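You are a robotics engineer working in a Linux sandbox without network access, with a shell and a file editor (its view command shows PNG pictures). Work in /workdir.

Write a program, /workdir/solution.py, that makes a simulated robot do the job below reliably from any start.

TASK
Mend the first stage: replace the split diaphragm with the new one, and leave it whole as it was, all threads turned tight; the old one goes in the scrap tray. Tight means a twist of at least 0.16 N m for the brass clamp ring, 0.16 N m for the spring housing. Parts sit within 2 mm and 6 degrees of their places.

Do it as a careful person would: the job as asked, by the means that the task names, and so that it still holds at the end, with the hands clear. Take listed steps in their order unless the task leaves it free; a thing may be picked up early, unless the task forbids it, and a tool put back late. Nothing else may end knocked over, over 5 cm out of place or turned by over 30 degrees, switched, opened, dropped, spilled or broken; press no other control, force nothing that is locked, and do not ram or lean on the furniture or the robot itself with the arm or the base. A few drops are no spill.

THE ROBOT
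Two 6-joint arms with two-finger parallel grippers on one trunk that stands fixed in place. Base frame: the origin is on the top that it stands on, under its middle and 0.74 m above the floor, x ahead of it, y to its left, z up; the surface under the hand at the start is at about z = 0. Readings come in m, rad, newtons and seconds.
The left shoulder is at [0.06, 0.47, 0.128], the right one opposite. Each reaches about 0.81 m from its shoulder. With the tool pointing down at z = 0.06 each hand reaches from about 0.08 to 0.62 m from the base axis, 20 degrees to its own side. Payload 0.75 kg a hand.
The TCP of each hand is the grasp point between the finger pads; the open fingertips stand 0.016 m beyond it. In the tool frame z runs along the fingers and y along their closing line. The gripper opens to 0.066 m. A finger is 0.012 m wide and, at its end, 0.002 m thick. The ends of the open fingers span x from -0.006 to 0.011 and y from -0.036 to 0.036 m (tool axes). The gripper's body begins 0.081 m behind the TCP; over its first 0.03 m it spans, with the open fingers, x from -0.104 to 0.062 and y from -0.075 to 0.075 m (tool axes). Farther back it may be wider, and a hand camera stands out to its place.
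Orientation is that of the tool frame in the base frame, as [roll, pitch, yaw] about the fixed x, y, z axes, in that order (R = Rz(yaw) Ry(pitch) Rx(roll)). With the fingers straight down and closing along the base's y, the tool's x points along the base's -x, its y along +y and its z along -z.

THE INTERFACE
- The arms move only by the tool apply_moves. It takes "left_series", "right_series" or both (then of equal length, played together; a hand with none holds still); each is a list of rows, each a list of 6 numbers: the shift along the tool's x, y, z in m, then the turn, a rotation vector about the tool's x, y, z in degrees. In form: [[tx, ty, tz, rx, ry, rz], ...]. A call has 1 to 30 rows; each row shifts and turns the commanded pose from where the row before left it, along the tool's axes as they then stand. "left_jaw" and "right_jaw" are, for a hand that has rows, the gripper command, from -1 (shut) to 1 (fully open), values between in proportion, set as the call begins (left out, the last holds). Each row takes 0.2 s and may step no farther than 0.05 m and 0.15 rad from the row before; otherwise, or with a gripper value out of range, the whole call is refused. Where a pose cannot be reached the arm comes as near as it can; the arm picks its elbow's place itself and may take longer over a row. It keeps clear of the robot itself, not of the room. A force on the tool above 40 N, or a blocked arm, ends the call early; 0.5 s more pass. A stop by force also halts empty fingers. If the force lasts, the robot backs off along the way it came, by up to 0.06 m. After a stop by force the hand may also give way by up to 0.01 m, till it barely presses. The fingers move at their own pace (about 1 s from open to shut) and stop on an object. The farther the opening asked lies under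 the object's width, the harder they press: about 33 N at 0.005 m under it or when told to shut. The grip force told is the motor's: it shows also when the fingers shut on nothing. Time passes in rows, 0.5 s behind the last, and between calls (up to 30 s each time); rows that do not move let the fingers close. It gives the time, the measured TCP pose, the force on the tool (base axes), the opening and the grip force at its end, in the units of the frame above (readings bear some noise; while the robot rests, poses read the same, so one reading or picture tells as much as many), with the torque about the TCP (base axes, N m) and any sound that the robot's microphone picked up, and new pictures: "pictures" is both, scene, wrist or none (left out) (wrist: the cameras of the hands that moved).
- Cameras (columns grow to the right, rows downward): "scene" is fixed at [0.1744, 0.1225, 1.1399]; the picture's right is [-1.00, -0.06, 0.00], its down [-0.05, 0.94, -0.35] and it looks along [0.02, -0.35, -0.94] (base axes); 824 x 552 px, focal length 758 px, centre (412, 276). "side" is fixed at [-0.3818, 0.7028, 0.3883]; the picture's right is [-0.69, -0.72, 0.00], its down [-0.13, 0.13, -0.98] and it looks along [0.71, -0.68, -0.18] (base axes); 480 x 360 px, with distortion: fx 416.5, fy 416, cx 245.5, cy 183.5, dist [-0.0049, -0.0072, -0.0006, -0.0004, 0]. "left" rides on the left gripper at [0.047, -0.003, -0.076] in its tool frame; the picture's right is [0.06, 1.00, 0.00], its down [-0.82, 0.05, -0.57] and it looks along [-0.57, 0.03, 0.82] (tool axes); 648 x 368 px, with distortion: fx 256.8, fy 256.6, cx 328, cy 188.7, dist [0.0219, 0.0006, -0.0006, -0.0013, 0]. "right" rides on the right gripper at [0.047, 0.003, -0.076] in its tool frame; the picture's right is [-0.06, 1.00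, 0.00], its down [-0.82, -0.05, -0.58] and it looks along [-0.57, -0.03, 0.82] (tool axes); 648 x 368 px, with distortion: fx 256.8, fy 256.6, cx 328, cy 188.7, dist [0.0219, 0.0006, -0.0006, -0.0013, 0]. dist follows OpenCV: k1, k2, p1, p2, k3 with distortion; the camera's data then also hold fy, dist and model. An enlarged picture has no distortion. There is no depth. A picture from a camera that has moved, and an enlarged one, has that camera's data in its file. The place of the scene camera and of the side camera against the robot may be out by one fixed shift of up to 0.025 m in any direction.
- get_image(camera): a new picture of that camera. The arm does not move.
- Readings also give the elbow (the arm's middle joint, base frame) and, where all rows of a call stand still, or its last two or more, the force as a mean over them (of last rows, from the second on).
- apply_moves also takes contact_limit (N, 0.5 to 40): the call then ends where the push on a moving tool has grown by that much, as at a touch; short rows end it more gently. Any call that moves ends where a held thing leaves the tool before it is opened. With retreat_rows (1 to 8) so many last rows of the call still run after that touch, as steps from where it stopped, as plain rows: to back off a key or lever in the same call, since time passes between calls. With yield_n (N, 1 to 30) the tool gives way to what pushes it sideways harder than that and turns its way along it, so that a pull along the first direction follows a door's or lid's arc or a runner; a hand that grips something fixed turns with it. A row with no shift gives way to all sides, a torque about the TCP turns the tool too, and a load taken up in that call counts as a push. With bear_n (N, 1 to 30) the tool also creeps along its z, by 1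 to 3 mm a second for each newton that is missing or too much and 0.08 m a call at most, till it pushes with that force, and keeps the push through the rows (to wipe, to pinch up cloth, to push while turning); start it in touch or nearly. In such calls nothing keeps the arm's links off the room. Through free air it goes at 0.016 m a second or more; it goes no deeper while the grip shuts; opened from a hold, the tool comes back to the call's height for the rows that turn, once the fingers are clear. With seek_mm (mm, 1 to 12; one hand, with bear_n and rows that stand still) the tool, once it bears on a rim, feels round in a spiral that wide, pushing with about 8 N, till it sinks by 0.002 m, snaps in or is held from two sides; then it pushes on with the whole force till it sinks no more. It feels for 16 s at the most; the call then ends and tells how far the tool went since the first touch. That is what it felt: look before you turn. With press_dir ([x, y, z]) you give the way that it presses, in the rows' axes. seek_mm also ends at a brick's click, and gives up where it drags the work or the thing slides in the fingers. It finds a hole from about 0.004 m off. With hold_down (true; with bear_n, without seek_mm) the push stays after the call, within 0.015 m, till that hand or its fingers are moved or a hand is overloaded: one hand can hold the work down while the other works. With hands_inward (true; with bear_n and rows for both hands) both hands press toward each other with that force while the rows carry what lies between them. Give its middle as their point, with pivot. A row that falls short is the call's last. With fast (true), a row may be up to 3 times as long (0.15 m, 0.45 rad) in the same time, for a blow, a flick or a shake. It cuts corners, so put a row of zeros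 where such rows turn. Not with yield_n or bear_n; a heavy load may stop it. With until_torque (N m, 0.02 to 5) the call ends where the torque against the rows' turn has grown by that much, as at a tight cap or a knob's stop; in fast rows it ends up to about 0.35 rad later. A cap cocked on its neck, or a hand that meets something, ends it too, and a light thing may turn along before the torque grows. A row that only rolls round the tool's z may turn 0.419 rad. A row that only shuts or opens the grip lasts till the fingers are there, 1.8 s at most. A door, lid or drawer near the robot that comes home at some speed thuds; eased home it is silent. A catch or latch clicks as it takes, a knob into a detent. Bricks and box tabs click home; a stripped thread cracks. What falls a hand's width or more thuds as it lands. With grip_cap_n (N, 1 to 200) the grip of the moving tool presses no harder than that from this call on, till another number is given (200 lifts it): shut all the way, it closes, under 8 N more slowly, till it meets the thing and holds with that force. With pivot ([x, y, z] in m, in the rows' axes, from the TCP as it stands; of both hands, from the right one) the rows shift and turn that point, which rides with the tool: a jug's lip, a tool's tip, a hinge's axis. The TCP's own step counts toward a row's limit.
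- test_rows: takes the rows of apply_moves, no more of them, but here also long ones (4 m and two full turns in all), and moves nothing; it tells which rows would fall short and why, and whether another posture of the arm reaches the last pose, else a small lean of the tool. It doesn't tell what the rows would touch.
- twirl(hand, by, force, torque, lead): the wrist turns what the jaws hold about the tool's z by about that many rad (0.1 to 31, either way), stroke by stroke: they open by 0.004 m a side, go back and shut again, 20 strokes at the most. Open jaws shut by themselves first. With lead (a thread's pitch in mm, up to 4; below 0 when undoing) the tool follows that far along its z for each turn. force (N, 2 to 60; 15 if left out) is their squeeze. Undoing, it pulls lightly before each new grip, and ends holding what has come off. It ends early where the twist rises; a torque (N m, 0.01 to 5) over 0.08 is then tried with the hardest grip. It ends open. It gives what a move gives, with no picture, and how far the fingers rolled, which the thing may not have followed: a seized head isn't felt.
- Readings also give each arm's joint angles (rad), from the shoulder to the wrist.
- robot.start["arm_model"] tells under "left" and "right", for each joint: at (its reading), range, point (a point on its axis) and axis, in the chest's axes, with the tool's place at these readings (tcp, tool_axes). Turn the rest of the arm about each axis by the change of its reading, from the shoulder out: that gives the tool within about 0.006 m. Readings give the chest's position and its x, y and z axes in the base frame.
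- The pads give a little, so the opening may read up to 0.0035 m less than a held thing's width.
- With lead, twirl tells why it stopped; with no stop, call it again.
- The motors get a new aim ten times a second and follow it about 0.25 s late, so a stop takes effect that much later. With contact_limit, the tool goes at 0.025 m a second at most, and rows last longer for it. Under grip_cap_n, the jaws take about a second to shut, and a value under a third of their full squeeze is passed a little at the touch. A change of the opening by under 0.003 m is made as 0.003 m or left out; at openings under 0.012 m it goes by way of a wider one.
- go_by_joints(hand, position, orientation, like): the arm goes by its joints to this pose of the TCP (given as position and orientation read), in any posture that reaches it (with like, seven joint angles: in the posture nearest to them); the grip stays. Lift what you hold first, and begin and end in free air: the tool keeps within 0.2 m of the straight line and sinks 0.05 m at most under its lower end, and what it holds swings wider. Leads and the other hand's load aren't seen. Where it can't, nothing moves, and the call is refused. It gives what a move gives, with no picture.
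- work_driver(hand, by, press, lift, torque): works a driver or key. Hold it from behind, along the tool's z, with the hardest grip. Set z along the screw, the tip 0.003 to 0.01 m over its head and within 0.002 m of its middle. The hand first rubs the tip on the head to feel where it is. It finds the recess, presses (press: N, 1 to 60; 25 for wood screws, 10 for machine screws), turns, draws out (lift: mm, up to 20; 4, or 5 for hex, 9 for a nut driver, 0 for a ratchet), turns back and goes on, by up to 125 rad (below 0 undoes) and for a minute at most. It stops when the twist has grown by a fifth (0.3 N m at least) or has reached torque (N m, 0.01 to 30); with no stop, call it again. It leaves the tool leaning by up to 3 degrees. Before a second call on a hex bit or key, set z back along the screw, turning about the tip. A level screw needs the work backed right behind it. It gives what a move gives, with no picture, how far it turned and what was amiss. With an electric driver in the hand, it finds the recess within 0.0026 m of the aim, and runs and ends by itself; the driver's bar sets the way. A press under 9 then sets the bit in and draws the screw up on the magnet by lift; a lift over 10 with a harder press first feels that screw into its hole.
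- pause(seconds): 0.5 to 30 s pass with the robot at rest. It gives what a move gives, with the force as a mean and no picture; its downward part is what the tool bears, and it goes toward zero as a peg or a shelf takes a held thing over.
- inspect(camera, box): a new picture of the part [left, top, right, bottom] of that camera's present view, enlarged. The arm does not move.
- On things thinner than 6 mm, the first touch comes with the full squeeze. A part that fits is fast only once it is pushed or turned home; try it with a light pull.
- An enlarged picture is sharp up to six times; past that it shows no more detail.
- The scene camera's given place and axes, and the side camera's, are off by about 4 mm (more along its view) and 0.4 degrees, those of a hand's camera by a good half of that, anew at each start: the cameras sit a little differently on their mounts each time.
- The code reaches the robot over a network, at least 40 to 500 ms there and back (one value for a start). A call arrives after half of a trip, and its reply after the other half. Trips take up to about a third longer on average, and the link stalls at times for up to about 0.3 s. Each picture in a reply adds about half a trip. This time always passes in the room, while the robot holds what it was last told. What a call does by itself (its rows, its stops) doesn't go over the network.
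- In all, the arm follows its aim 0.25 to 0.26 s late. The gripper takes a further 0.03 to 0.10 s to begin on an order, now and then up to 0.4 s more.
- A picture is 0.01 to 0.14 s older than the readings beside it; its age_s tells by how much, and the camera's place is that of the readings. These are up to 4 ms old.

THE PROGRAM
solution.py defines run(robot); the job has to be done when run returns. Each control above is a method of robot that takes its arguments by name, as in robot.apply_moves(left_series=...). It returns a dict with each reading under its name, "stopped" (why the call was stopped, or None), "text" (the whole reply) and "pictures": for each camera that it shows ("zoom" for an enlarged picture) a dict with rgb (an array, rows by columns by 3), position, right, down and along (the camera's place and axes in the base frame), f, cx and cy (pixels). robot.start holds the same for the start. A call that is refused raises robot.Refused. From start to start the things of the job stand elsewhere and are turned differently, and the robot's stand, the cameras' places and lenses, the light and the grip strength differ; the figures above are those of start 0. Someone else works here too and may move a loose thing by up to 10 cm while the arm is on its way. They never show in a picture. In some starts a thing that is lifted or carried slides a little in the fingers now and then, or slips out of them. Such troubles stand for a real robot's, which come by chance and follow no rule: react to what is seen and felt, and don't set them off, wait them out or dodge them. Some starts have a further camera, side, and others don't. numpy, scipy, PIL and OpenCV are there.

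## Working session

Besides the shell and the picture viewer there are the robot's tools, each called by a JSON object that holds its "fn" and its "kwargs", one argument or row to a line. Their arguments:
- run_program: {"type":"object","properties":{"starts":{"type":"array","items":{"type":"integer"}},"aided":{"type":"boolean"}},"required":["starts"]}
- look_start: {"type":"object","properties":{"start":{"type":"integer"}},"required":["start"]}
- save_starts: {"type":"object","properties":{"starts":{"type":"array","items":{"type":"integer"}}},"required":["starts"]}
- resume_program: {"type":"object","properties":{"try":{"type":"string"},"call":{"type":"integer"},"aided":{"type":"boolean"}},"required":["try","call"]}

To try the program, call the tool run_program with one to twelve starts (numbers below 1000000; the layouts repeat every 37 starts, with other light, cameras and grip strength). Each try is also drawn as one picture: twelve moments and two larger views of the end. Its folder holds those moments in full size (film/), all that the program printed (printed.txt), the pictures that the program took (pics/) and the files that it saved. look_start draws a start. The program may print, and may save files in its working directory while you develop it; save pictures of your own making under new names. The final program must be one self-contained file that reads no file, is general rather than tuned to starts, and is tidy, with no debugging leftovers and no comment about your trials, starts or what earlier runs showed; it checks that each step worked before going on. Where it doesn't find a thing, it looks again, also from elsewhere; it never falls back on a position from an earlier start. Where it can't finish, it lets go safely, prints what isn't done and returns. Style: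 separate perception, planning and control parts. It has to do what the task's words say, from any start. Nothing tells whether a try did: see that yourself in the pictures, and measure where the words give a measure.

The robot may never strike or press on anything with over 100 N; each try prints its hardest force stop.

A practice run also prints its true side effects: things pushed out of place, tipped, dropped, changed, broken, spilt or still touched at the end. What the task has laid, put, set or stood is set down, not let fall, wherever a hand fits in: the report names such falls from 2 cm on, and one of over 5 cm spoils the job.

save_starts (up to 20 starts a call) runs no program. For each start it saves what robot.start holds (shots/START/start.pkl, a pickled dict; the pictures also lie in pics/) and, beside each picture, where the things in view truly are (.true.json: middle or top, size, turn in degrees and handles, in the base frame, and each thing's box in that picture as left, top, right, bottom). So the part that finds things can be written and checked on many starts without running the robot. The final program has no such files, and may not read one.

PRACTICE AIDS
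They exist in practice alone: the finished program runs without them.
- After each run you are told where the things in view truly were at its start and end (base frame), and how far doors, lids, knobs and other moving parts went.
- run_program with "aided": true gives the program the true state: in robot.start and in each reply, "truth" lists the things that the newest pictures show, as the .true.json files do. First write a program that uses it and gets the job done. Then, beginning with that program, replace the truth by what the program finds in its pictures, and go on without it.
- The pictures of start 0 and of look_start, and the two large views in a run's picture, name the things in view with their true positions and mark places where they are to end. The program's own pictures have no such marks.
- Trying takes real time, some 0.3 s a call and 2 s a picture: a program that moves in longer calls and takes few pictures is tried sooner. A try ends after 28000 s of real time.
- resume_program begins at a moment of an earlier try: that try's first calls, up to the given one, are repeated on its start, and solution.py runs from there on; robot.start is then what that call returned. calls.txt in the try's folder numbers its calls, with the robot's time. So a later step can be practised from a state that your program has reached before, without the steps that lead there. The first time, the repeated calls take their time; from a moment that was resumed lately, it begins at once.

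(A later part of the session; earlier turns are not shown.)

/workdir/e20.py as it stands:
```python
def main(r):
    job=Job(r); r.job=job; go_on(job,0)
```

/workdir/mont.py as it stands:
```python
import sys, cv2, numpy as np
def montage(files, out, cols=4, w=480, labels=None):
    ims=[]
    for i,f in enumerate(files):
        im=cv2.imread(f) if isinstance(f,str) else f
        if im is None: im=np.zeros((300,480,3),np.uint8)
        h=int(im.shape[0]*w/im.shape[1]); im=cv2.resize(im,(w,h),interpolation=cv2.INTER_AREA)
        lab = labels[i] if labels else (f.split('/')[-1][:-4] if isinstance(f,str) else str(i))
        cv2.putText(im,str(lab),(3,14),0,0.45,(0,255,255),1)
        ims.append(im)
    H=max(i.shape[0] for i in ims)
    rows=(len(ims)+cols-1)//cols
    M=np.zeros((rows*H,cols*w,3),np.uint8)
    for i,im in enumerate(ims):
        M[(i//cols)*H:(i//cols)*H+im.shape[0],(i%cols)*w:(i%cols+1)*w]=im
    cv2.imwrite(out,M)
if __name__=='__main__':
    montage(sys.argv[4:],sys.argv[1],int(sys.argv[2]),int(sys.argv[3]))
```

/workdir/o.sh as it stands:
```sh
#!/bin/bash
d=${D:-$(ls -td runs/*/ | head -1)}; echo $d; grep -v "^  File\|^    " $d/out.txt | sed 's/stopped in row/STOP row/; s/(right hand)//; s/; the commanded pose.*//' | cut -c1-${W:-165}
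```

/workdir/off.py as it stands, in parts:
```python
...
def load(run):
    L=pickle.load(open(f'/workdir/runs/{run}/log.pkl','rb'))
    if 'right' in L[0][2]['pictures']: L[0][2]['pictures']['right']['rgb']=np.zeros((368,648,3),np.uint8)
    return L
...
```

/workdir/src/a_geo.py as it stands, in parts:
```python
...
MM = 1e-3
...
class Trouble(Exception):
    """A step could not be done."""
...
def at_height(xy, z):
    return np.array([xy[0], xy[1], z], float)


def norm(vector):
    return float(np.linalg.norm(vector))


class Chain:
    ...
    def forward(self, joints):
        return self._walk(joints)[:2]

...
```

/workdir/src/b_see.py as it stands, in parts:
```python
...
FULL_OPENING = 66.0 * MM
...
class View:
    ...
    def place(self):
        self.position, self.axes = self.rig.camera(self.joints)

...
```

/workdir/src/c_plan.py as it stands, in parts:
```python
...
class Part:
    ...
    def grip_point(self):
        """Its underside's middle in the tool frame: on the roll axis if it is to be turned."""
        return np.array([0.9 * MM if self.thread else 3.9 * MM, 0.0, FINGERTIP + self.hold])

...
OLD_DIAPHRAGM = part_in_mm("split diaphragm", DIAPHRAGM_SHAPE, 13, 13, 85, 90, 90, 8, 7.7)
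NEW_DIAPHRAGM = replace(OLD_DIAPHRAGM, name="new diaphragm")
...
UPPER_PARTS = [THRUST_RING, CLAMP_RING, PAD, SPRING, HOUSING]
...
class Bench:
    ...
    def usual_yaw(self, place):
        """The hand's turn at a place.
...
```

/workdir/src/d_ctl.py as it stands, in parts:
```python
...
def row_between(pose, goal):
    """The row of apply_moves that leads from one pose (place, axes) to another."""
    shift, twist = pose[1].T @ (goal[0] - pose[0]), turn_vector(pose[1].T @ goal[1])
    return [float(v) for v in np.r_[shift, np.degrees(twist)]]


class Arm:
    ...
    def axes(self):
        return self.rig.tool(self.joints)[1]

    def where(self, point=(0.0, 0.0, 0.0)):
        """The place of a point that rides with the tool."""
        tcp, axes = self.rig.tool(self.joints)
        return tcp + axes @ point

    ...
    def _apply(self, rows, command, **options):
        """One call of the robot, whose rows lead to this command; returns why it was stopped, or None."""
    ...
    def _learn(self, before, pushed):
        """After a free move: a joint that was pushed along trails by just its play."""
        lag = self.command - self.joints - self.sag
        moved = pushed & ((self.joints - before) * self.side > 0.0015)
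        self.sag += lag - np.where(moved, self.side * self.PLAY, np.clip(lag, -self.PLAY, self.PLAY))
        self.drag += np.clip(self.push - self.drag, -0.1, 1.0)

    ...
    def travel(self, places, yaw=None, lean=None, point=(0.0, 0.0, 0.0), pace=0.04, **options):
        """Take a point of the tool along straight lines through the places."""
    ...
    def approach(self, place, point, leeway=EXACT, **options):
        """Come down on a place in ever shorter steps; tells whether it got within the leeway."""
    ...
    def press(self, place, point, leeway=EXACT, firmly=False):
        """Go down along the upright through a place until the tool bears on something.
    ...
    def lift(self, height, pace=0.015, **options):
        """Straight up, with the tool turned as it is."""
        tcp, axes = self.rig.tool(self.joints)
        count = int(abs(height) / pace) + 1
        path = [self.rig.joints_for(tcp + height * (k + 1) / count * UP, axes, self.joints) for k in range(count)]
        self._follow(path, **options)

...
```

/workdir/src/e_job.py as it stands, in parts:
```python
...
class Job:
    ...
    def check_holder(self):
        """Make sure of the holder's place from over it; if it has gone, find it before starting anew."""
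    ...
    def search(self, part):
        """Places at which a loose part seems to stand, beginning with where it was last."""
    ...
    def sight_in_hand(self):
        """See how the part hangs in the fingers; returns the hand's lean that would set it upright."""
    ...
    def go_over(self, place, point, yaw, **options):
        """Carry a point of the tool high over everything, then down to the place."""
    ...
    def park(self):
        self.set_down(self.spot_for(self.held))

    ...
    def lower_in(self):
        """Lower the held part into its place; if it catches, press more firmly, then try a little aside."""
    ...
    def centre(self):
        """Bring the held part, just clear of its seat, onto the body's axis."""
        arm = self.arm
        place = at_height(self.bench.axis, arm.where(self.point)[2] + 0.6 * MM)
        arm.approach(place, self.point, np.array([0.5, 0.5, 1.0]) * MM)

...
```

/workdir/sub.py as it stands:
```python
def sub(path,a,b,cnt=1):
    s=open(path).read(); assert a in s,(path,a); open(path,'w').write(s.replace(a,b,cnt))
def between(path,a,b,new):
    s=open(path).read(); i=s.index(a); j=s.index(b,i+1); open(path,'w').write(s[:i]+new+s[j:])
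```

```bash
cd /workdir && cat e24.py; grep -h -i "hous" runs/024_start*/out.txt | grep -i "drop\|land\|DROP" | cut -c1-220 | head -20; D=runs/027_start12 W=190 ./o.sh | sed -n '292,312p'
```

```text
def main(r):
    job=Job(r); r.job=job; job.stage=0; job.survey(); arm=job.arm
    rng=np.random.default_rng(int(abs(r.start['right_position'][0])*1e4+abs(r.start['right_position'][2])*1e5))
    for i,part in enumerate(job.stack_order()[::-1]):
        job.stage=i+1; job.pick(part)
        spot=job.spots.get(part,job.tray[:2]); high=max(job.top,HOUSING.height)+0.02; now=arm.where(job.point)
        arm.travel(at_height(now,max(high,now[2])),point=job.point)
        goal=at_height(spot,high); now=arm.where(job.point); u=rng.uniform()
        if u<0.35:
            arm.travel([goal,at_height(spot,rng.uniform(0.05,high))],job.yaw_at(spot),point=job.point); arm.set_jaws(part.width+3*MM)
        else:
            s=rng.uniform(0.15,0.7); arm.travel(now+s*(goal-now),point=job.point,rest=0)
            arm.travel(goal,job.yaw_at(spot),point=job.point,opening=part.width+3*MM)
        job.held=None; at=arm.where()
        arm.travel([at_height(at,0.2),[0.25,-0.5,0.25]],0.0,opening=FULL_OPENING)
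        r.pause(seconds=3); r.get_image(camera='scene')
        tr={t['name']:t for t in r.log[-1][2]['truth']}
        print('>>',part.name[:12],'still' if u<0.35 else 'moving',(at[:2]*1e3).round(),[(n.split()[0],[round(v*1e3) for v in tr[n]['centre']],tr[n]['tilt']) if n in tr else (n,None) for n in NAMES[part.name]])
    MARK(job,'end')
#287 lower_in.press.step t=495 p=[ 269.2 -315.    91.3] tilt=[ 1.  -0.6] j6=-0.02 F=[-5, -4, 0] Tz=0.06 w=37.7 
#288 lower_in.press.step t=497 p=[ 270.7 -314.5   90.4] tilt=[ 1.3 -0.9] j6=-0.02 F=[6, 4, 11] Tz=0.04 w=37.7 
#289 lower_in.press.step t=498 p=[ 270.8 -314.5   90.3] tilt=[ 1.4 -1. ] j6=-0.02 F=[6, 6, 12] Tz=0.04 w=37.7 
#290 lower_in.press.step t=500 p=[ 270.7 -314.5   90.4] tilt=[ 1.7 -1.4] j6=-0.02 F=[8, 9, 12] Tz=0.06 w=37.7 
#291 lower_in.press.step t=501 p=[ 270.6 -314.6   89.9] tilt=[ 2.  -1.6] j6=-0.02 F=[8, 7, 13] Tz=0.08 w=37.7 
#292 put_on.lower_in.lift t=503 p=[ 270.6 -314.2  103.2] tilt=[ 1.8 -1.5] j6=-0.02 F=[1, 0, -7] Tz=-0.02 w=37.7 
#293 lower_in.go_over.travel t=504 p=[ 268.7 -315.4  117.4] tilt=[ 0.3 -0.1] j6=-0.00 F=[-6, -5, -4] Tz=0.03 w=37.7 
  #294 holder [ 269.2 -315.9] 1.934 n=64
  #295 fit lower_in.sight_in_hand.sight clamp ring d=[ 0.1  0.1 -1.1] at [ 269.  -315.   117.6] tilt=[-2.6  3.3] share=0.79 | brass [271, -307, 116] y-165 t4 ; first [270, -308, 0] y-68 t0
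#296 set_down.go_over.travel t=510 p=[ 180.  -111.4   23.8] tilt=[-0.4 -0.3] j6=0.01 F=[2, 2, 4] Tz=0.02 w=37.7 
  #297 fit set_down.sight_in_hand.sight clamp ring d=[ 0.3  0.2 -1.9] at [ 180.3 -111.3   23.4] tilt=[-4.8  0.6] share=0.83 | brass [177, -105, 21] y-130 t4 ; first [270, -308, 0] y-68 t0
#298 park.set_down.travel t=512 p=[ 180.3 -110.8    2. ] tilt=[ 3.8 -1.3] j6=-0.00 F=[2, 10, -4] Tz=0.04 w=37.7 
#299 set_down.press.step t=514 p=[ 180.3 -110.9    1.4] tilt=[ 4.2 -1.4] j6=-0.00 F=[2, 8, 3] Tz=0.09 w=37.7 
#300 set_down.press.step t=516 p=[ 180.5 -111.2    1.3] tilt=[ 4.8 -1.5] j6=-0.01 F=[2, 5, 7] Tz=-0.01 w=37.7 
#301 set_down.press.step t=517 p=[ 180.6 -111.1    1.2] tilt=[ 5.2 -1.6] j6=-0.01 F=[0, 3, 13] Tz=0.03 w=37.7 
#302 set_down.let_go.relax t=518 p=[ 180.7 -111.     1.3] tilt=[ 5.3 -1.6] j6=-0.01 F=[0, 1, -4] Tz=-0.08 w=37.7 
#303 set_down.let_go.set_jaws t=520 p=[ 180.7 -111.     1.5] tilt=[ 5.3 -1.6] j6=-0.01 F=[0, 1, -3] Tz=-0.06 w=51.7 
#304 set_down.let_go.lift t=521 tips=[ 181.6 -108.9   32.1] tilt=[ 5.1 -1.8] j6=-0.00 F=[0, 0, -7] Tz=0.0 w=51.7 
#305 set_down.let_go.set_jaws t=523 tips=[ 181.7 -108.5   32.6] tilt=[ 5.2 -1.8] j6=-0.00 F=[1, 0, -6] Tz=0.0 w=65.8 
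  #306 fit park.set_down.sight clamp ring d=[ 0.6  1.2 -0.5] at [ 181.1 -110.     0.8] tilt=[-0.3 -0.2] share=0.77 | brass [178, -105, 0] y-130 t0 ; first [270, -308, 0] y-68 t0
Trying to fit the clamp ring: it had slid in the fingers.
```

```bash
cd /workdir && grep -h ">> spring hou" runs/024_start*/out.txt | cut -c1-200; for s in 4 6 7 11 12; do echo "-- $s"; D=runs/027_start$s W=130 ./o.sh | awk '/stage 9/{f=1} /stage 10/{f=0} f' | grep "lower_in.press\|holder \[" | head -12 | sed 's/lower_in.press.step//; s/j6=[^ ]*//; s/Tz.*//'; done
```

```text
>> spring housi still [191. -70.] [('spring', [194, -75, 36], 0)]
>> spring housi moving [ 212. -108.] [('spring', [272, -298, 55], 0)]
>> spring housi still [211. -89.] [('spring', [203, -88, 36], 0)]
>> spring housi still [219. -60.] [('spring', [211, -59, 36], 0)]
>> spring housi moving [239. -51.] [('spring', [353, -190, 23], 105)]
>> spring housi moving [188. -67.] [('spring', [236, -108, 23], 105)]
>> spring housi moving [231. -46.] [('spring', [246, -188, 23], 104)]
>> spring housi moving [246. -47.] [('spring', [139, -173, 23], 105)]
-- 4
  #288 holder [ 265.1 -316.1] 1.623 n=67
#293  t=406 p=[ 264.4 -317.3   96.3] tilt=[ 0.7 -0.4]  F=[4, 4, 2] 
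#294  t=407 p=[ 264.9 -316.8   94.9] tilt=[ 1.  -0.7]  F=[1, 0, 3] 
#295  t=408 p=[ 265.  -315.2   93. ] tilt=[ 0.9 -0.6]  F=[-4, -3, 0] 
#296  t=409 p=[ 266.8 -314.1   91.2] tilt=[ 0.8 -0.4]  F=[-5, -4, -3] 
#297  t=411 p=[ 266.1 -315.6   90.3] tilt=[ 0.7 -0.3]  F=[4, 4, 4] 
#298  t=412 p=[ 266.1 -315.6   90.1] tilt=[ 1.1 -0.7]  F=[5, 5, 7] 
#299  t=413 p=[ 266.3 -315.5   89.8] tilt=[ 1.3 -1. ]  F=[6, 4, 9] 
#300  t=414 p=[ 266.3 -315.    89.3] tilt=[ 1.5 -1.4]  F=[10, 4, 10] 
#301  t=415 p=[ 265.3 -315.5   86.3] tilt=[ 1.7 -1.4]  F=[7, 4, 4] 
#302  t=416 p=[ 265.4 -315.6   86.1] tilt=[ 1.6 -1.3]  F=[-5, -3, 14] 
  #336 holder [ 261.8 -317.1] 1.632 n=74
-- 6
  #295 holder [ 274.  -300.8] 1.256 n=66
#301  t=455 p=[ 273.4 -302.    93.4] tilt=[ 1.4 -0.4]  F=[2, 3, 2] 
#302  t=456 p=[ 274.4 -300.9   91.8] tilt=[ 1.6 -0.6]  F=[-2, -2, 2] 
#303  t=458 p=[ 274.2 -300.6   90.4] tilt=[ 1.4 -0.2]  F=[-9, -8, 1] 
#304  t=459 p=[ 274.2 -300.7   90.3] tilt=[ 1.3 -0.1]  F=[-10, -7, 1] 
#305  t=460 p=[ 273.7 -300.5   87.8] tilt=[ 1.4 -0.3]  F=[3, 3, 2] 
#306  t=461 p=[ 273.7 -300.4   87.1] tilt=[ 1.5 -0.2]  F=[-13, -7, 4] 
#307  t=463 p=[ 273.7 -300.4   87. ] tilt=[ 1.4 -0.2]  F=[-14, -8, 8] 
  #334 holder [ 273.6 -301.4] 1.247 n=79
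-- 7
  #287 holder [ 282.2 -294.7] 1.414 n=60
#292  t=431 p=[ 282.4 -294.3   96.6] tilt=[ 1.  -1.1]  F=[-5, -4, -1] 
#293  t=432 p=[ 283.  -293.7   95.7] tilt=[ 0.9 -1. ]  F=[-6, -5, -2] 
#294  t=434 p=[ 282.4 -293.9   94.2] tilt=[ 1.  -1.1]  F=[3, 3, 2] 
#295  t=435 p=[ 282.5 -294.6   92.4] tilt=[ 1.1 -1.2]  F=[3, 4, 2] 
#296  t=436 p=[ 283.3 -294.3   91.1] tilt=[ 1.  -1.1]  F=[-6, -5, -1] 
#297  t=438 p=[ 283.3 -294.2   90. ] tilt=[ 1.  -1.2]  F=[7, 3, 7] 
#298  t=439 p=[ 283.5 -294.2   89.3] tilt=[ 1.2 -1.4]  F=[8, 5, 8] 
#299  t=440 p=[ 283.8 -294.    88.7] tilt=[ 1.3 -1.7]  F=[9, 4, 9] 
#300  t=441 p=[ 283.  -294.6   86.2] tilt=[ 1.3 -1.9]  F=[8, 2, 5] 
#301  t=442 p=[ 282.9 -294.6   86.3] tilt=[ 1.3 -1.8]  F=[-3, -8, 13] 
#302  t=444 p=[ 283.  -294.6   86.2] tilt=[ 1.3 -1.9]  F=[3, -4, 20] 
-- 11
  #286 holder [ 266.  -340.6] 1.405 n=65
#292  t=484 p=[ 265.1 -340.9   94.3] tilt=[ 0.9 -0.8]  F=[1, 0, 4] 
#293  t=486 p=[ 266.  -340.2   91.5] tilt=[ 0.8 -0.6]  F=[-4, -1, 0] 
#294  t=487 p=[ 265.3 -340.9   88.3] tilt=[ 0.9 -0.7]  F=[2, 3, 3] 
#295  t=489 p=[ 265.7 -340.4   86.6] tilt=[ 1.  -0.5]  F=[-10, -4, 6] 
#296  t=491 p=[ 265.8 -340.4   86.5] tilt=[ 1.2 -0.8]  F=[0, 2, 15] 
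  #335 holder [ 265.2 -340.6] 1.400 n=68
-- 12
  #279 holder [ 269.4 -315.6] 1.934 n=66
#284  t=490 p=[ 269.6 -315.2   97.2] tilt=[ 1.2 -0.9]  F=[2, 2, 4] 
#285  t=492 p=[ 269.6 -316.    94.4] tilt=[ 0.9 -0.5]  F=[-6, -4, -1] 
#286  t=494 p=[ 269.6 -315.8   92.5] tilt=[ 1.1 -0.8]  F=[3, 2, 2] 
#287  t=495 p=[ 269.2 -315.    91.3] tilt=[ 1.  -0.6]  F=[-5, -4, 0] 
#288  t=497 p=[ 270.7 -314.5   90.4] tilt=[ 1.3 -0.9]  F=[6, 4, 11] 
#289  t=498 p=[ 270.8 -314.5   90.3] tilt=[ 1.4 -1. ]  F=[6, 6, 12] 
#290  t=500 p=[ 270.7 -314.5   90.4] tilt=[ 1.7 -1.4]  F=[8, 9, 12] 
#291  t=501 p=[ 270.6 -314.6   89.9] tilt=[ 2.  -1.6]  F=[8, 7, 13] 
  #294 holder [ 269.2 -315.9] 1.934 n=64
  #320 holder [ 269.5 -315.8] 1.934 n=64
#329  t=560 p=[ 269.7 -315.6   93.7] tilt=[ 0.9 -1. ]  F=[-6, -4, -1] 
```

```bash
cd /workdir && cat > ins.py <<'E'
import re,sys,glob,numpy as np
stage=sys.argv[2]
for d in sorted(glob.glob(f'runs/{sys.argv[1]}_start*')):
    on=False; h=None; out=''
    for l in open(d+'/out.txt'):
        m=re.match(r'== mark \d+ stage stage (\d+)',l)
        if m: on=m.group(1)==stage
        m=re.search(r'holder \[\s*([-\d.]+)\s+([-\d.]+)\s*\]',l)
        if m: h=np.array(m.groups(),float)
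        if on and re.search(r'(lower_in|insert)\.(press|lift|nudge)|centre',l):
            m=re.search(r' p=\[([^\]]*)\].*F=\[([^\]]*)\]',l)
            if not m: continue
            p=np.array(m.group(1).split(),float); F=np.array(m.group(2).split(','),float)
            u=h-[60,-470]; u/=np.linalg.norm(u); e=p[:2]-h
            out+=f" {'^' if 'lift' in l else 'c' if 'centre' in l else ''}{p[2]:.1f}({e@u:+.1f},{u[0]*e[1]-u[1]*e[0]:+.1f}|{F[2]:.0f})"
    if out: print(d[5:],out[:int(sys.argv[3]) if len(sys.argv)>3 else 330])
E
python3 ins.py 027 9; python3 ins.py 022 9 260;  python3 ins.py 021 9 260
```

```text
027_start10  95.7(+0.7,-0.1|3) 93.3(-0.7,-0.1|2) 91.9(+0.7,-0.2|-1) 90.9(+1.2,-0.1|9) 90.0(+1.3,-0.3|10) 89.5(+1.5,-0.2|12) 87.2(-0.0,-0.4|0) 87.2(-0.1,-0.3|-2) 96.4(+1.9,+0.0|-2) 95.3(+0.8,-0.4|2) 93.7(+0.2,+0.7|2) 91.3(-0.5,+0.2|2) 90.8(+0.1,+0.1|1) 89.9(+0.3,-0.2|9) 89.7(+0.2,-0.1|7) 87.5(+0.1,+0.0|4) 87.4(+0.2,-0.1|15) 87.4(+0.1,+0.0|10
027_start11  94.3(-0.9,+0.2|4) 91.5(+0.2,+0.3|0) 88.3(-0.8,+0.1|3) 86.6(-0.1,+0.3|6) 86.5(-0.1,+0.3|15)
027_start12  97.2(+0.4,+0.2|4) 94.4(-0.1,-0.4|-1) 92.5(+0.0,-0.3|2) 91.3(+0.2,+0.6|0) 90.4(+1.7,+0.1|11) 90.3(+1.8,+0.1|12) 90.4(+1.7,+0.1|12) 89.9(+1.6,+0.1|13) ^103.2(+1.8,+0.4|-7) 93.7(+0.3,+0.0|-1) 92.3(+0.2,+0.2|2) 90.4(-0.2,+0.1|5) 89.1(-0.1,+0.1|4) 87.1(-0.4,+0.6|4) 86.9(-0.4,+0.5|6) 86.6(-0.2,+0.5|11)
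027_start4  96.3(-1.3,-0.5|2) 94.9(-0.6,-0.4|3) 93.0(+0.5,+0.8|0) 91.2(+2.6,+0.6|-3) 90.3(+1.1,-0.2|4) 90.1(+1.1,-0.2|7) 89.8(+1.3,-0.2|9) 89.3(+1.6,+0.2|10) 86.3(+0.5,+0.4|4) 86.1(+0.5,+0.2|14)
027_start6  93.4(-1.2,-0.6|2) 91.8(+0.3,-0.3|2) 90.4(+0.3,+0.0|1) 90.3(+0.2,-0.0|1) 87.8(-0.0,+0.4|2) 87.1(+0.0,+0.5|4) 87.0(+0.0,+0.5|8)
027_start7  96.6(+0.4,+0.2|-1) 95.7(+1.2,+0.3|-2) 94.2(+0.7,+0.5|2) 92.4(+0.3,-0.1|2) 91.1(+1.1,-0.4|-1) 90.0(+1.2,-0.3|7) 89.3(+1.3,-0.4|8) 88.7(+1.7,-0.4|9) 86.2(+0.7,-0.4|5) 86.3(+0.6,-0.4|13) 86.2(+0.7,-0.4|20)
022_start13  95.5(-0.5,+0.7|4) 93.8(+0.5,+0.6|0) 91.2(-0.4,+0.6|3) 88.7(+0.0,+0.3|-2) 87.2(-0.3,-0.3|6) 87.1(-0.2,-0.4|16)
022_start14  94.2(-0.1,+0.5|3) 92.4(-1.1,+0.4|2) 90.2(+0.2,+0.1|1) 87.1(-0.7,+0.2|2) 87.0(-0.7,+0.0|4) 86.9(-0.7,+0.0|8)
022_start15  94.3(-1.2,+0.2|2) 92.0(-0.9,+0.2|3) 90.3(-0.1,-0.8|0) 87.6(-0.8,-0.2|3) 87.1(-0.8,+0.1|6) 87.1(-0.8,+0.3|9)
022_start8  94.1(+1.1,-0.8|-2) 92.1(-1.2,-0.3|1) 90.1(-1.0,+0.5|2) 89.5(+0.2,+0.3|1) 87.3(-0.0,+0.6|8) 87.3(+0.1,+0.7|12)
022_start9  93.3(-1.0,-0.2|2) 92.5(+0.5,-0.5|1) 89.8(-1.6,+0.4|5) 88.7(-0.4,+0.1|0) 87.3(-0.3,+0.2|3) 87.3(-0.2,+0.1|12)
021_start0  95.7(+0.5,+0.4|5) 93.4(+0.4,+0.3|4) 91.6(+0.8,+0.4|4) 90.3(+0.0,-0.3|5) 88.7(-0.1,-0.1|4) 86.7(-0.2,-0.2|11) 86.6(-0.2,-0.2|19)
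021_start1  97.4(+0.4,+0.0|-2) 95.1(-0.6,-0.1|2) 93.5(-0.6,-0.4|3) 92.4(-0.2,-0.4|0) 91.7(+0.5,-0.3|0) 89.1(-0.5,-0.1|4) 88.1(+0.0,-0.1|1) 86.9(-0.1,+0.0|0) 86.9(+0.0,+0.0|11)
021_start3  97.2(-0.4,+0.3|-1) 95.6(-0.0,+0.1|2) 94.8(+0.4,-0.6|-2) 93.1(-0.1,+0.1|2) 91.1(-0.6,+0.4|2) 90.0(-0.4,+0.1|-2) 88.6(+0.1,-0.1|2) 87.0(-0.2,+0.1|0) 86.9(-0.1,+0.2|11)
021_start5  98.6(-0.1,-0.1|-1) 98.1(+1.2,-0.3|-1) 94.2(-0.2,+0.0|3) 93.4(+0.8,-0.2|0) 90.5(-0.6,-0.0|2) 88.5(+0.2,-0.1|4) 87.0(+0.0,+0.2|1) 86.9(+0.1,+0.1|11)
```

```bash
cd /workdir && for s in 7 8 10 11 12; do echo "stage $s"; python3 ins.py 027 $s 2000 | python3 -c "
import sys
for l in sys.stdin:
    w=l.split(); print(w[0][9:],' '.join(w[1:][-9:]))"; done
```

```text
stage 7
10 94.0(-0.1,-0.1|1) 91.7(+0.1,-0.2|0) 89.7(-0.2,-0.2|2) 87.4(-0.6,-0.0|4) 86.1(-0.1,+0.1|5) 86.0(+0.1,+0.1|7) 85.6(+0.4,+0.1|20)
11 93.6(-0.2,-0.1|-1) 91.7(-0.4,-0.0|4) 89.9(+0.2,-0.2|5) 88.2(+0.9,+0.1|4) 86.5(+0.0,+0.4|5) 84.8(-0.1,+0.1|13) 84.7(+0.3,+0.1|20)
12 91.5(+0.3,-0.3|-1) 90.0(+0.4,-0.4|4) 88.0(-0.4,-0.5|4) 86.0(-0.1,+0.6|0) 84.9(+0.2,+0.3|14)
4 92.9(+0.3,-0.5|-1) 91.2(+0.6,-0.6|3) 89.2(+0.5,-0.1|4) 87.2(+0.0,-0.3|3) 85.2(+0.1,-0.5|-2) 84.9(+0.8,-0.4|12) c85.1(-0.1,-0.3|-1)
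6 88.9(+0.1,+0.6|2) 86.0(-0.5,+0.4|4) 85.2(+0.1,+0.1|2) 84.9(+0.6,+0.1|6) 85.1(+1.0,+0.2|15) c85.3(+0.9,+0.2|4) c85.4(+0.5,+0.2|1) c85.3(-0.7,+0.1|-4) c85.2(-0.4,-0.0|9)
7 91.5(-0.5,+0.4|4) 89.1(-0.4,+0.2|1) 86.8(+0.2,-0.7|-1) 85.2(+0.6,+0.1|11) 85.1(+0.6,+0.3|15) c85.1(+0.6,+0.3|5) c85.1(+0.5,+0.2|2) c85.3(-0.2,-0.4|-1)
stage 8
10 90.2(-0.5,-0.0|2) 88.8(+0.3,+0.4|4) 88.7(+0.7,+0.5|16) c88.8(+0.7,+0.3|5) c88.8(-0.6,-0.0|-1) c88.8(-0.6,-0.3|9) c88.8(-0.6,-0.3|10)
11 90.9(+1.0,-0.4|-1) 89.4(+1.4,-0.3|4) 88.6(+0.9,+0.1|13) c88.6(+0.8,+0.3|0) c88.6(-1.0,-0.2|-1) c88.6(-0.1,-0.0|5)
12 91.0(+0.7,+0.4|2) 89.4(+0.4,+0.4|2) 88.8(+0.1,+0.2|13)
4 88.8(-0.4,+0.6|4) 88.0(-0.6,+0.7|7) 87.9(-0.4,+0.8|10) c87.9(-0.2,+0.7|11) c87.8(-0.2,+0.8|11) c87.8(-0.2,+0.5|13) c87.8(-0.2,+0.5|14)
6 92.9(+1.0,-0.2|3) 90.5(+0.2,-0.3|3) 88.5(-0.5,+0.3|4) 87.5(+0.2,+0.1|7) 87.4(+0.3,+0.1|10)
7 89.6(-1.3,-0.4|4) 87.9(-0.0,+0.4|7) 87.9(+0.0,+0.5|10) c87.9(+0.0,+0.5|9) c87.9(+0.1,+0.6|5) c88.0(+0.2,+0.5|6) c88.1(+0.5,-0.2|3)
stage 10
10 100.8(-0.1,-0.0|4) 99.4(-0.1,+0.1|5) 97.8(+0.1,+0.1|3) 95.5(-0.0,+0.1|-1) 94.8(+0.7,-0.2|8) c94.8(+0.2,-0.1|0)
11 102.7(+0.9,+0.0|2) 99.7(-0.9,+0.2|3) 99.5(+1.6,-0.2|0) 99.0(+1.5,-0.5|2) 97.6(+0.4,-0.1|3) 95.0(-0.7,-0.4|3) 93.9(+0.4,-0.1|9)
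12 100.3(+0.8,+0.7|-2) 99.5(+1.0,+0.0|5) 96.6(-0.5,+0.1|4) 95.2(+0.4,-0.0|5) 94.0(+0.5,-0.2|2) 93.8(+1.2,-0.1|3) 93.7(+1.1,-0.2|14) c94.0(+0.6,-0.1|1) c94.1(+0.0,+0.0|0)
4 99.1(-0.4,+0.2|3) 97.2(-0.5,+0.2|4) 94.6(+0.3,-0.2|2) 93.8(+0.6,-0.1|9) c93.9(+0.2,+0.1|2)
6 99.9(-0.6,+0.2|3) 97.6(+0.3,+0.2|0) 95.3(+0.0,+0.2|3) 93.9(+0.4,+0.2|10) 93.8(+0.8,+0.1|16) c94.1(-0.0,+0.1|4)
7 101.0(+0.6,-0.4|5) 99.5(+0.1,-0.2|4) 96.9(+0.3,-0.4|1) 95.7(+1.9,+0.0|0) 94.3(+0.9,+0.0|3) 93.5(+1.1,+0.1|9) c93.6(+1.1,+0.1|0) c93.7(-1.0,-0.3|-2) c93.9(+0.3,-0.4|2)
stage 11
10 110.3(-0.2,+0.2|4) 108.6(+0.4,-0.0|4) 106.8(+0.1,-0.1|4) 105.0(+0.1,+0.1|5) 103.2(-0.6,+0.5|4) 102.9(-0.5,+0.6|10) c102.9(-0.5,+0.6|12) c102.9(-0.4,+0.5|13) c103.0(-0.4,+0.5|8)
11 113.8(+0.7,+0.2|5) 111.6(-0.4,-0.8|4) 108.9(-0.0,-0.6|0) 107.0(+0.3,+0.1|4) 105.3(+0.2,-0.1|4) 102.3(-0.6,+0.5|4) 102.2(-0.2,+0.5|8) c102.2(+0.3,+0.1|7)
12 113.2(+0.3,+0.2|4) 111.3(-0.1,+0.4|4) 109.6(+0.6,+0.5|5) 107.0(-0.8,+0.4|5) 104.6(-0.5,+0.3|2) 102.7(+0.4,+0.2|1) 102.4(+1.0,-0.1|14) c102.5(+0.4,-0.2|0) c101.6(-0.3,-0.0|-1)
4 106.2(+0.0,-0.1|1) 104.7(+0.2,+0.2|-1) 102.2(-0.9,+0.4|3) 102.1(+0.2,+0.4|3) 102.0(+0.6,+0.3|14) c102.2(+0.6,+0.3|2) c102.2(-0.5,+0.1|0) c102.1(-0.7,+0.1|9) c102.0(-0.5,+0.1|12)
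6 109.3(+0.4,+0.0|15) 104.9(-2.0,+0.4|5) 101.6(+0.3,+0.3|8) 101.6(+1.1,-0.1|14) 101.6(+1.1,-0.1|18) 101.6(+1.1,-0.1|20) c101.6(+1.1,-0.1|8) c101.5(+0.6,-0.4|8) c101.6(-0.2,-0.4|6)
7 112.8(+0.5,+0.6|4) 110.5(+0.2,+0.3|4) 108.5(-0.1,+0.2|4) 106.0(+0.5,+0.2|2) 103.9(+1.2,+0.1|5) 102.5(+1.1,-0.2|4) 102.0(+1.0,-0.3|18) c102.0(+1.0,-0.3|4) c102.0(-0.1,-0.0|0)
stage 12
11 93.7(-0.2,-0.5|2) 91.9(-0.1,+0.4|2) 89.5(-0.2,+0.0|2) 87.4(+0.1,+0.0|3) 85.5(-0.1,-0.0|2) 83.1(-0.0,-0.2|2) 80.8(-0.3,+0.9|3) 79.2(-0.1,-0.0|9) 79.1(-0.1,-0.1|17)
12 94.1(+0.1,-0.4|-2) 92.5(+0.3,+0.1|3) 89.7(-0.7,+0.3|2) 87.7(-0.2,-0.3|-2) 86.5(+0.4,-0.7|3) 84.0(-0.0,+0.1|-3) 82.3(+0.4,-0.0|2) 80.3(-0.3,+0.1|2) 79.0(-1.3,+0.3|15)
4 95.2(+0.1,+0.1|3) 92.6(+0.3,+0.3|3) 90.2(+0.1,-0.1|3) 87.7(+0.2,-0.1|3) 85.1(+0.4,+0.2|4) 82.6(+0.2,-0.3|3) 80.8(+0.3,-0.1|4) 78.6(-0.7,+0.2|8) 78.5(-0.7,+0.3|18)
6 89.3(+0.2,-0.3|3) 88.0(+0.3,-0.4|2) 85.5(+0.4,-0.2|3) 83.2(+0.6,-0.2|3) 81.6(+0.3,-0.2|4) 79.9(-0.6,+0.4|2) 78.6(-0.3,+0.2|9) 78.6(-0.4,+0.2|7) 78.5(-0.4,+0.2|11)
7 97.8(-0.0,+0.3|3) 95.5(+0.6,+0.3|3) 92.7(+0.6,+0.0|2) 89.3(+0.3,-0.2|3) 87.0(+0.8,+0.2|4) 84.5(+0.2,+0.5|3) 82.0(+1.3,+0.7|2) 80.0(+0.7,+0.2|4) 78.8(+0.5,-0.2|11)
```

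```bash
cd /workdir && python3 - <<'E'
from off import *
import io
PARTS={p.name:p for p in [OLD_DIAPHRAGM,NEW_DIAPHRAGM]+UPPER_PARTS}
class Un(pickle.Unpickler):
    def persistent_load(self,n): return PARTS[n]
L=load('027_start10'); mx=[]
for run in sorted(glob.glob('runs/027_*')):
    L=load(run[5:]); m=[(np.linalg.norm(r[:3]),np.linalg.norm(r[3:]),i) for i,(n,k,d) in enumerate(L) if n=='apply_moves' for r in k['right_series'] if np.linalg.norm(r[:5])>0 and (np.linalg.norm(r[3:5])>0 or np.linalg.norm(r[:2])>0)]
    m=np.array(m); print(run,m[m[:,0].argmax()],m[m[:,1].argmax()])
E
```

```text
runs/027_start10 [ 0.042  1.018 87.   ] [  0.026   5.943 471.   ]
runs/027_start11 [ 0.042  1.152 88.   ] [ 0.013  4.249 10.   ]
runs/027_start12 [0.044 3.913 1.   ] [ 0.013  4.423 10.   ]
runs/027_start4 [ 0.042  1.258 92.   ] [ 0.014  4.35  10.   ]
runs/027_start6 [  0.044   1.597 202.   ] [0.036 4.592 1.   ]
runs/027_start7 [ 0.041  0.976 89.   ] [  0.024   4.748 273.   ]
```

```bash
cd /workdir && python3 - <<'E'
from sub import *
between('src/d_ctl.py',"    def _send(self, commands","    def _learn(",'''    def _rows(self, last, command):
        """The rows that lead from one joint command to another, each with the command that it reaches."""
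        if norm(command[:5] - last[:5]) < 1e-9:
            return [([0.0] * 5 + [float(np.degrees(command[5] - last[5]))], command)]
        row = row_between(self.chain.forward(last), self.chain.forward(command))
        if norm(row[:3]) < 0.048 and norm(row[3:]) < 8.0:
            return [(row, command)]
        return self._rows(last, (last + command) / 2) + self._rows((last + command) / 2, command)

    def _send(self, commands, opening=None, **options):
        """Play joint commands as rows."""
        if opening is not None:
            options["right_jaw"] = float(np.clip(2 * opening / FULL_OPENING - 1, -1, 1))
            self.gripped = 0.0
        rows, reached = zip(*sum(map(self._rows, [self.command] + commands, commands), []))
        for first in range(0, len(rows), 30):
            stopped = self._apply(list(rows[first:first + 30]), reached[first:first + 30][-1], **options)
            if stopped:
                raise Trouble(f"the arm stopped: {stopped}")

''')
between('src/e_job.py',"    def lower_in(self):","    def centre(self):",'''    def lower_in(self):
        """Lower the held part into its place.  If it catches, aim anew, then press firmly, then try a little aside."""
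        arm, bench, part = self.arm, self.bench, self.held
        for inward in (0.3 * MM, 1.0 * MM, -0.6 * MM):
            self.go_over(at_height(bench.axis, part.below + 20 * MM), self.point, bench.usual_yaw(bench.axis), lean=0.0)
            self.check_holder()
            lean = self.sight_in_hand()
            if part.thread and (lean or abs(self.point[0] - part.grip_point[0]) > 2 * MM):
                self.park()
                raise Trouble("it had slid in the fingers")
            aim, height = bench.axis + inward * arm.axes[:2, 0], part.entry
            if lean or part.below > part.entry + 10 * MM:
                arm.travel([at_height(aim, part.below + 15 * MM), at_height(aim, part.entry + 15 * MM)],
                           lean=lean, point=self.point, pace=0.02)
            for firmly in (False, False, True):
                arm.approach(at_height(aim, height + 3 * MM), self.point, np.array([0.45, 0.45, 2.5]) * MM)
                arm.press(at_height(aim, part.seat - 3 * MM), self.point, firmly=firmly)
                height = arm.where(self.point)[2]
                if height < part.seat + part.thread + 1.5 * MM:
                    return
            arm.lift(part.below + 5 * MM - height, pace=0.006)
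        raise Trouble("it does not go down to its seat")

''')
E
./mk.sh e20.py && echo ok
```

```text
ok
```

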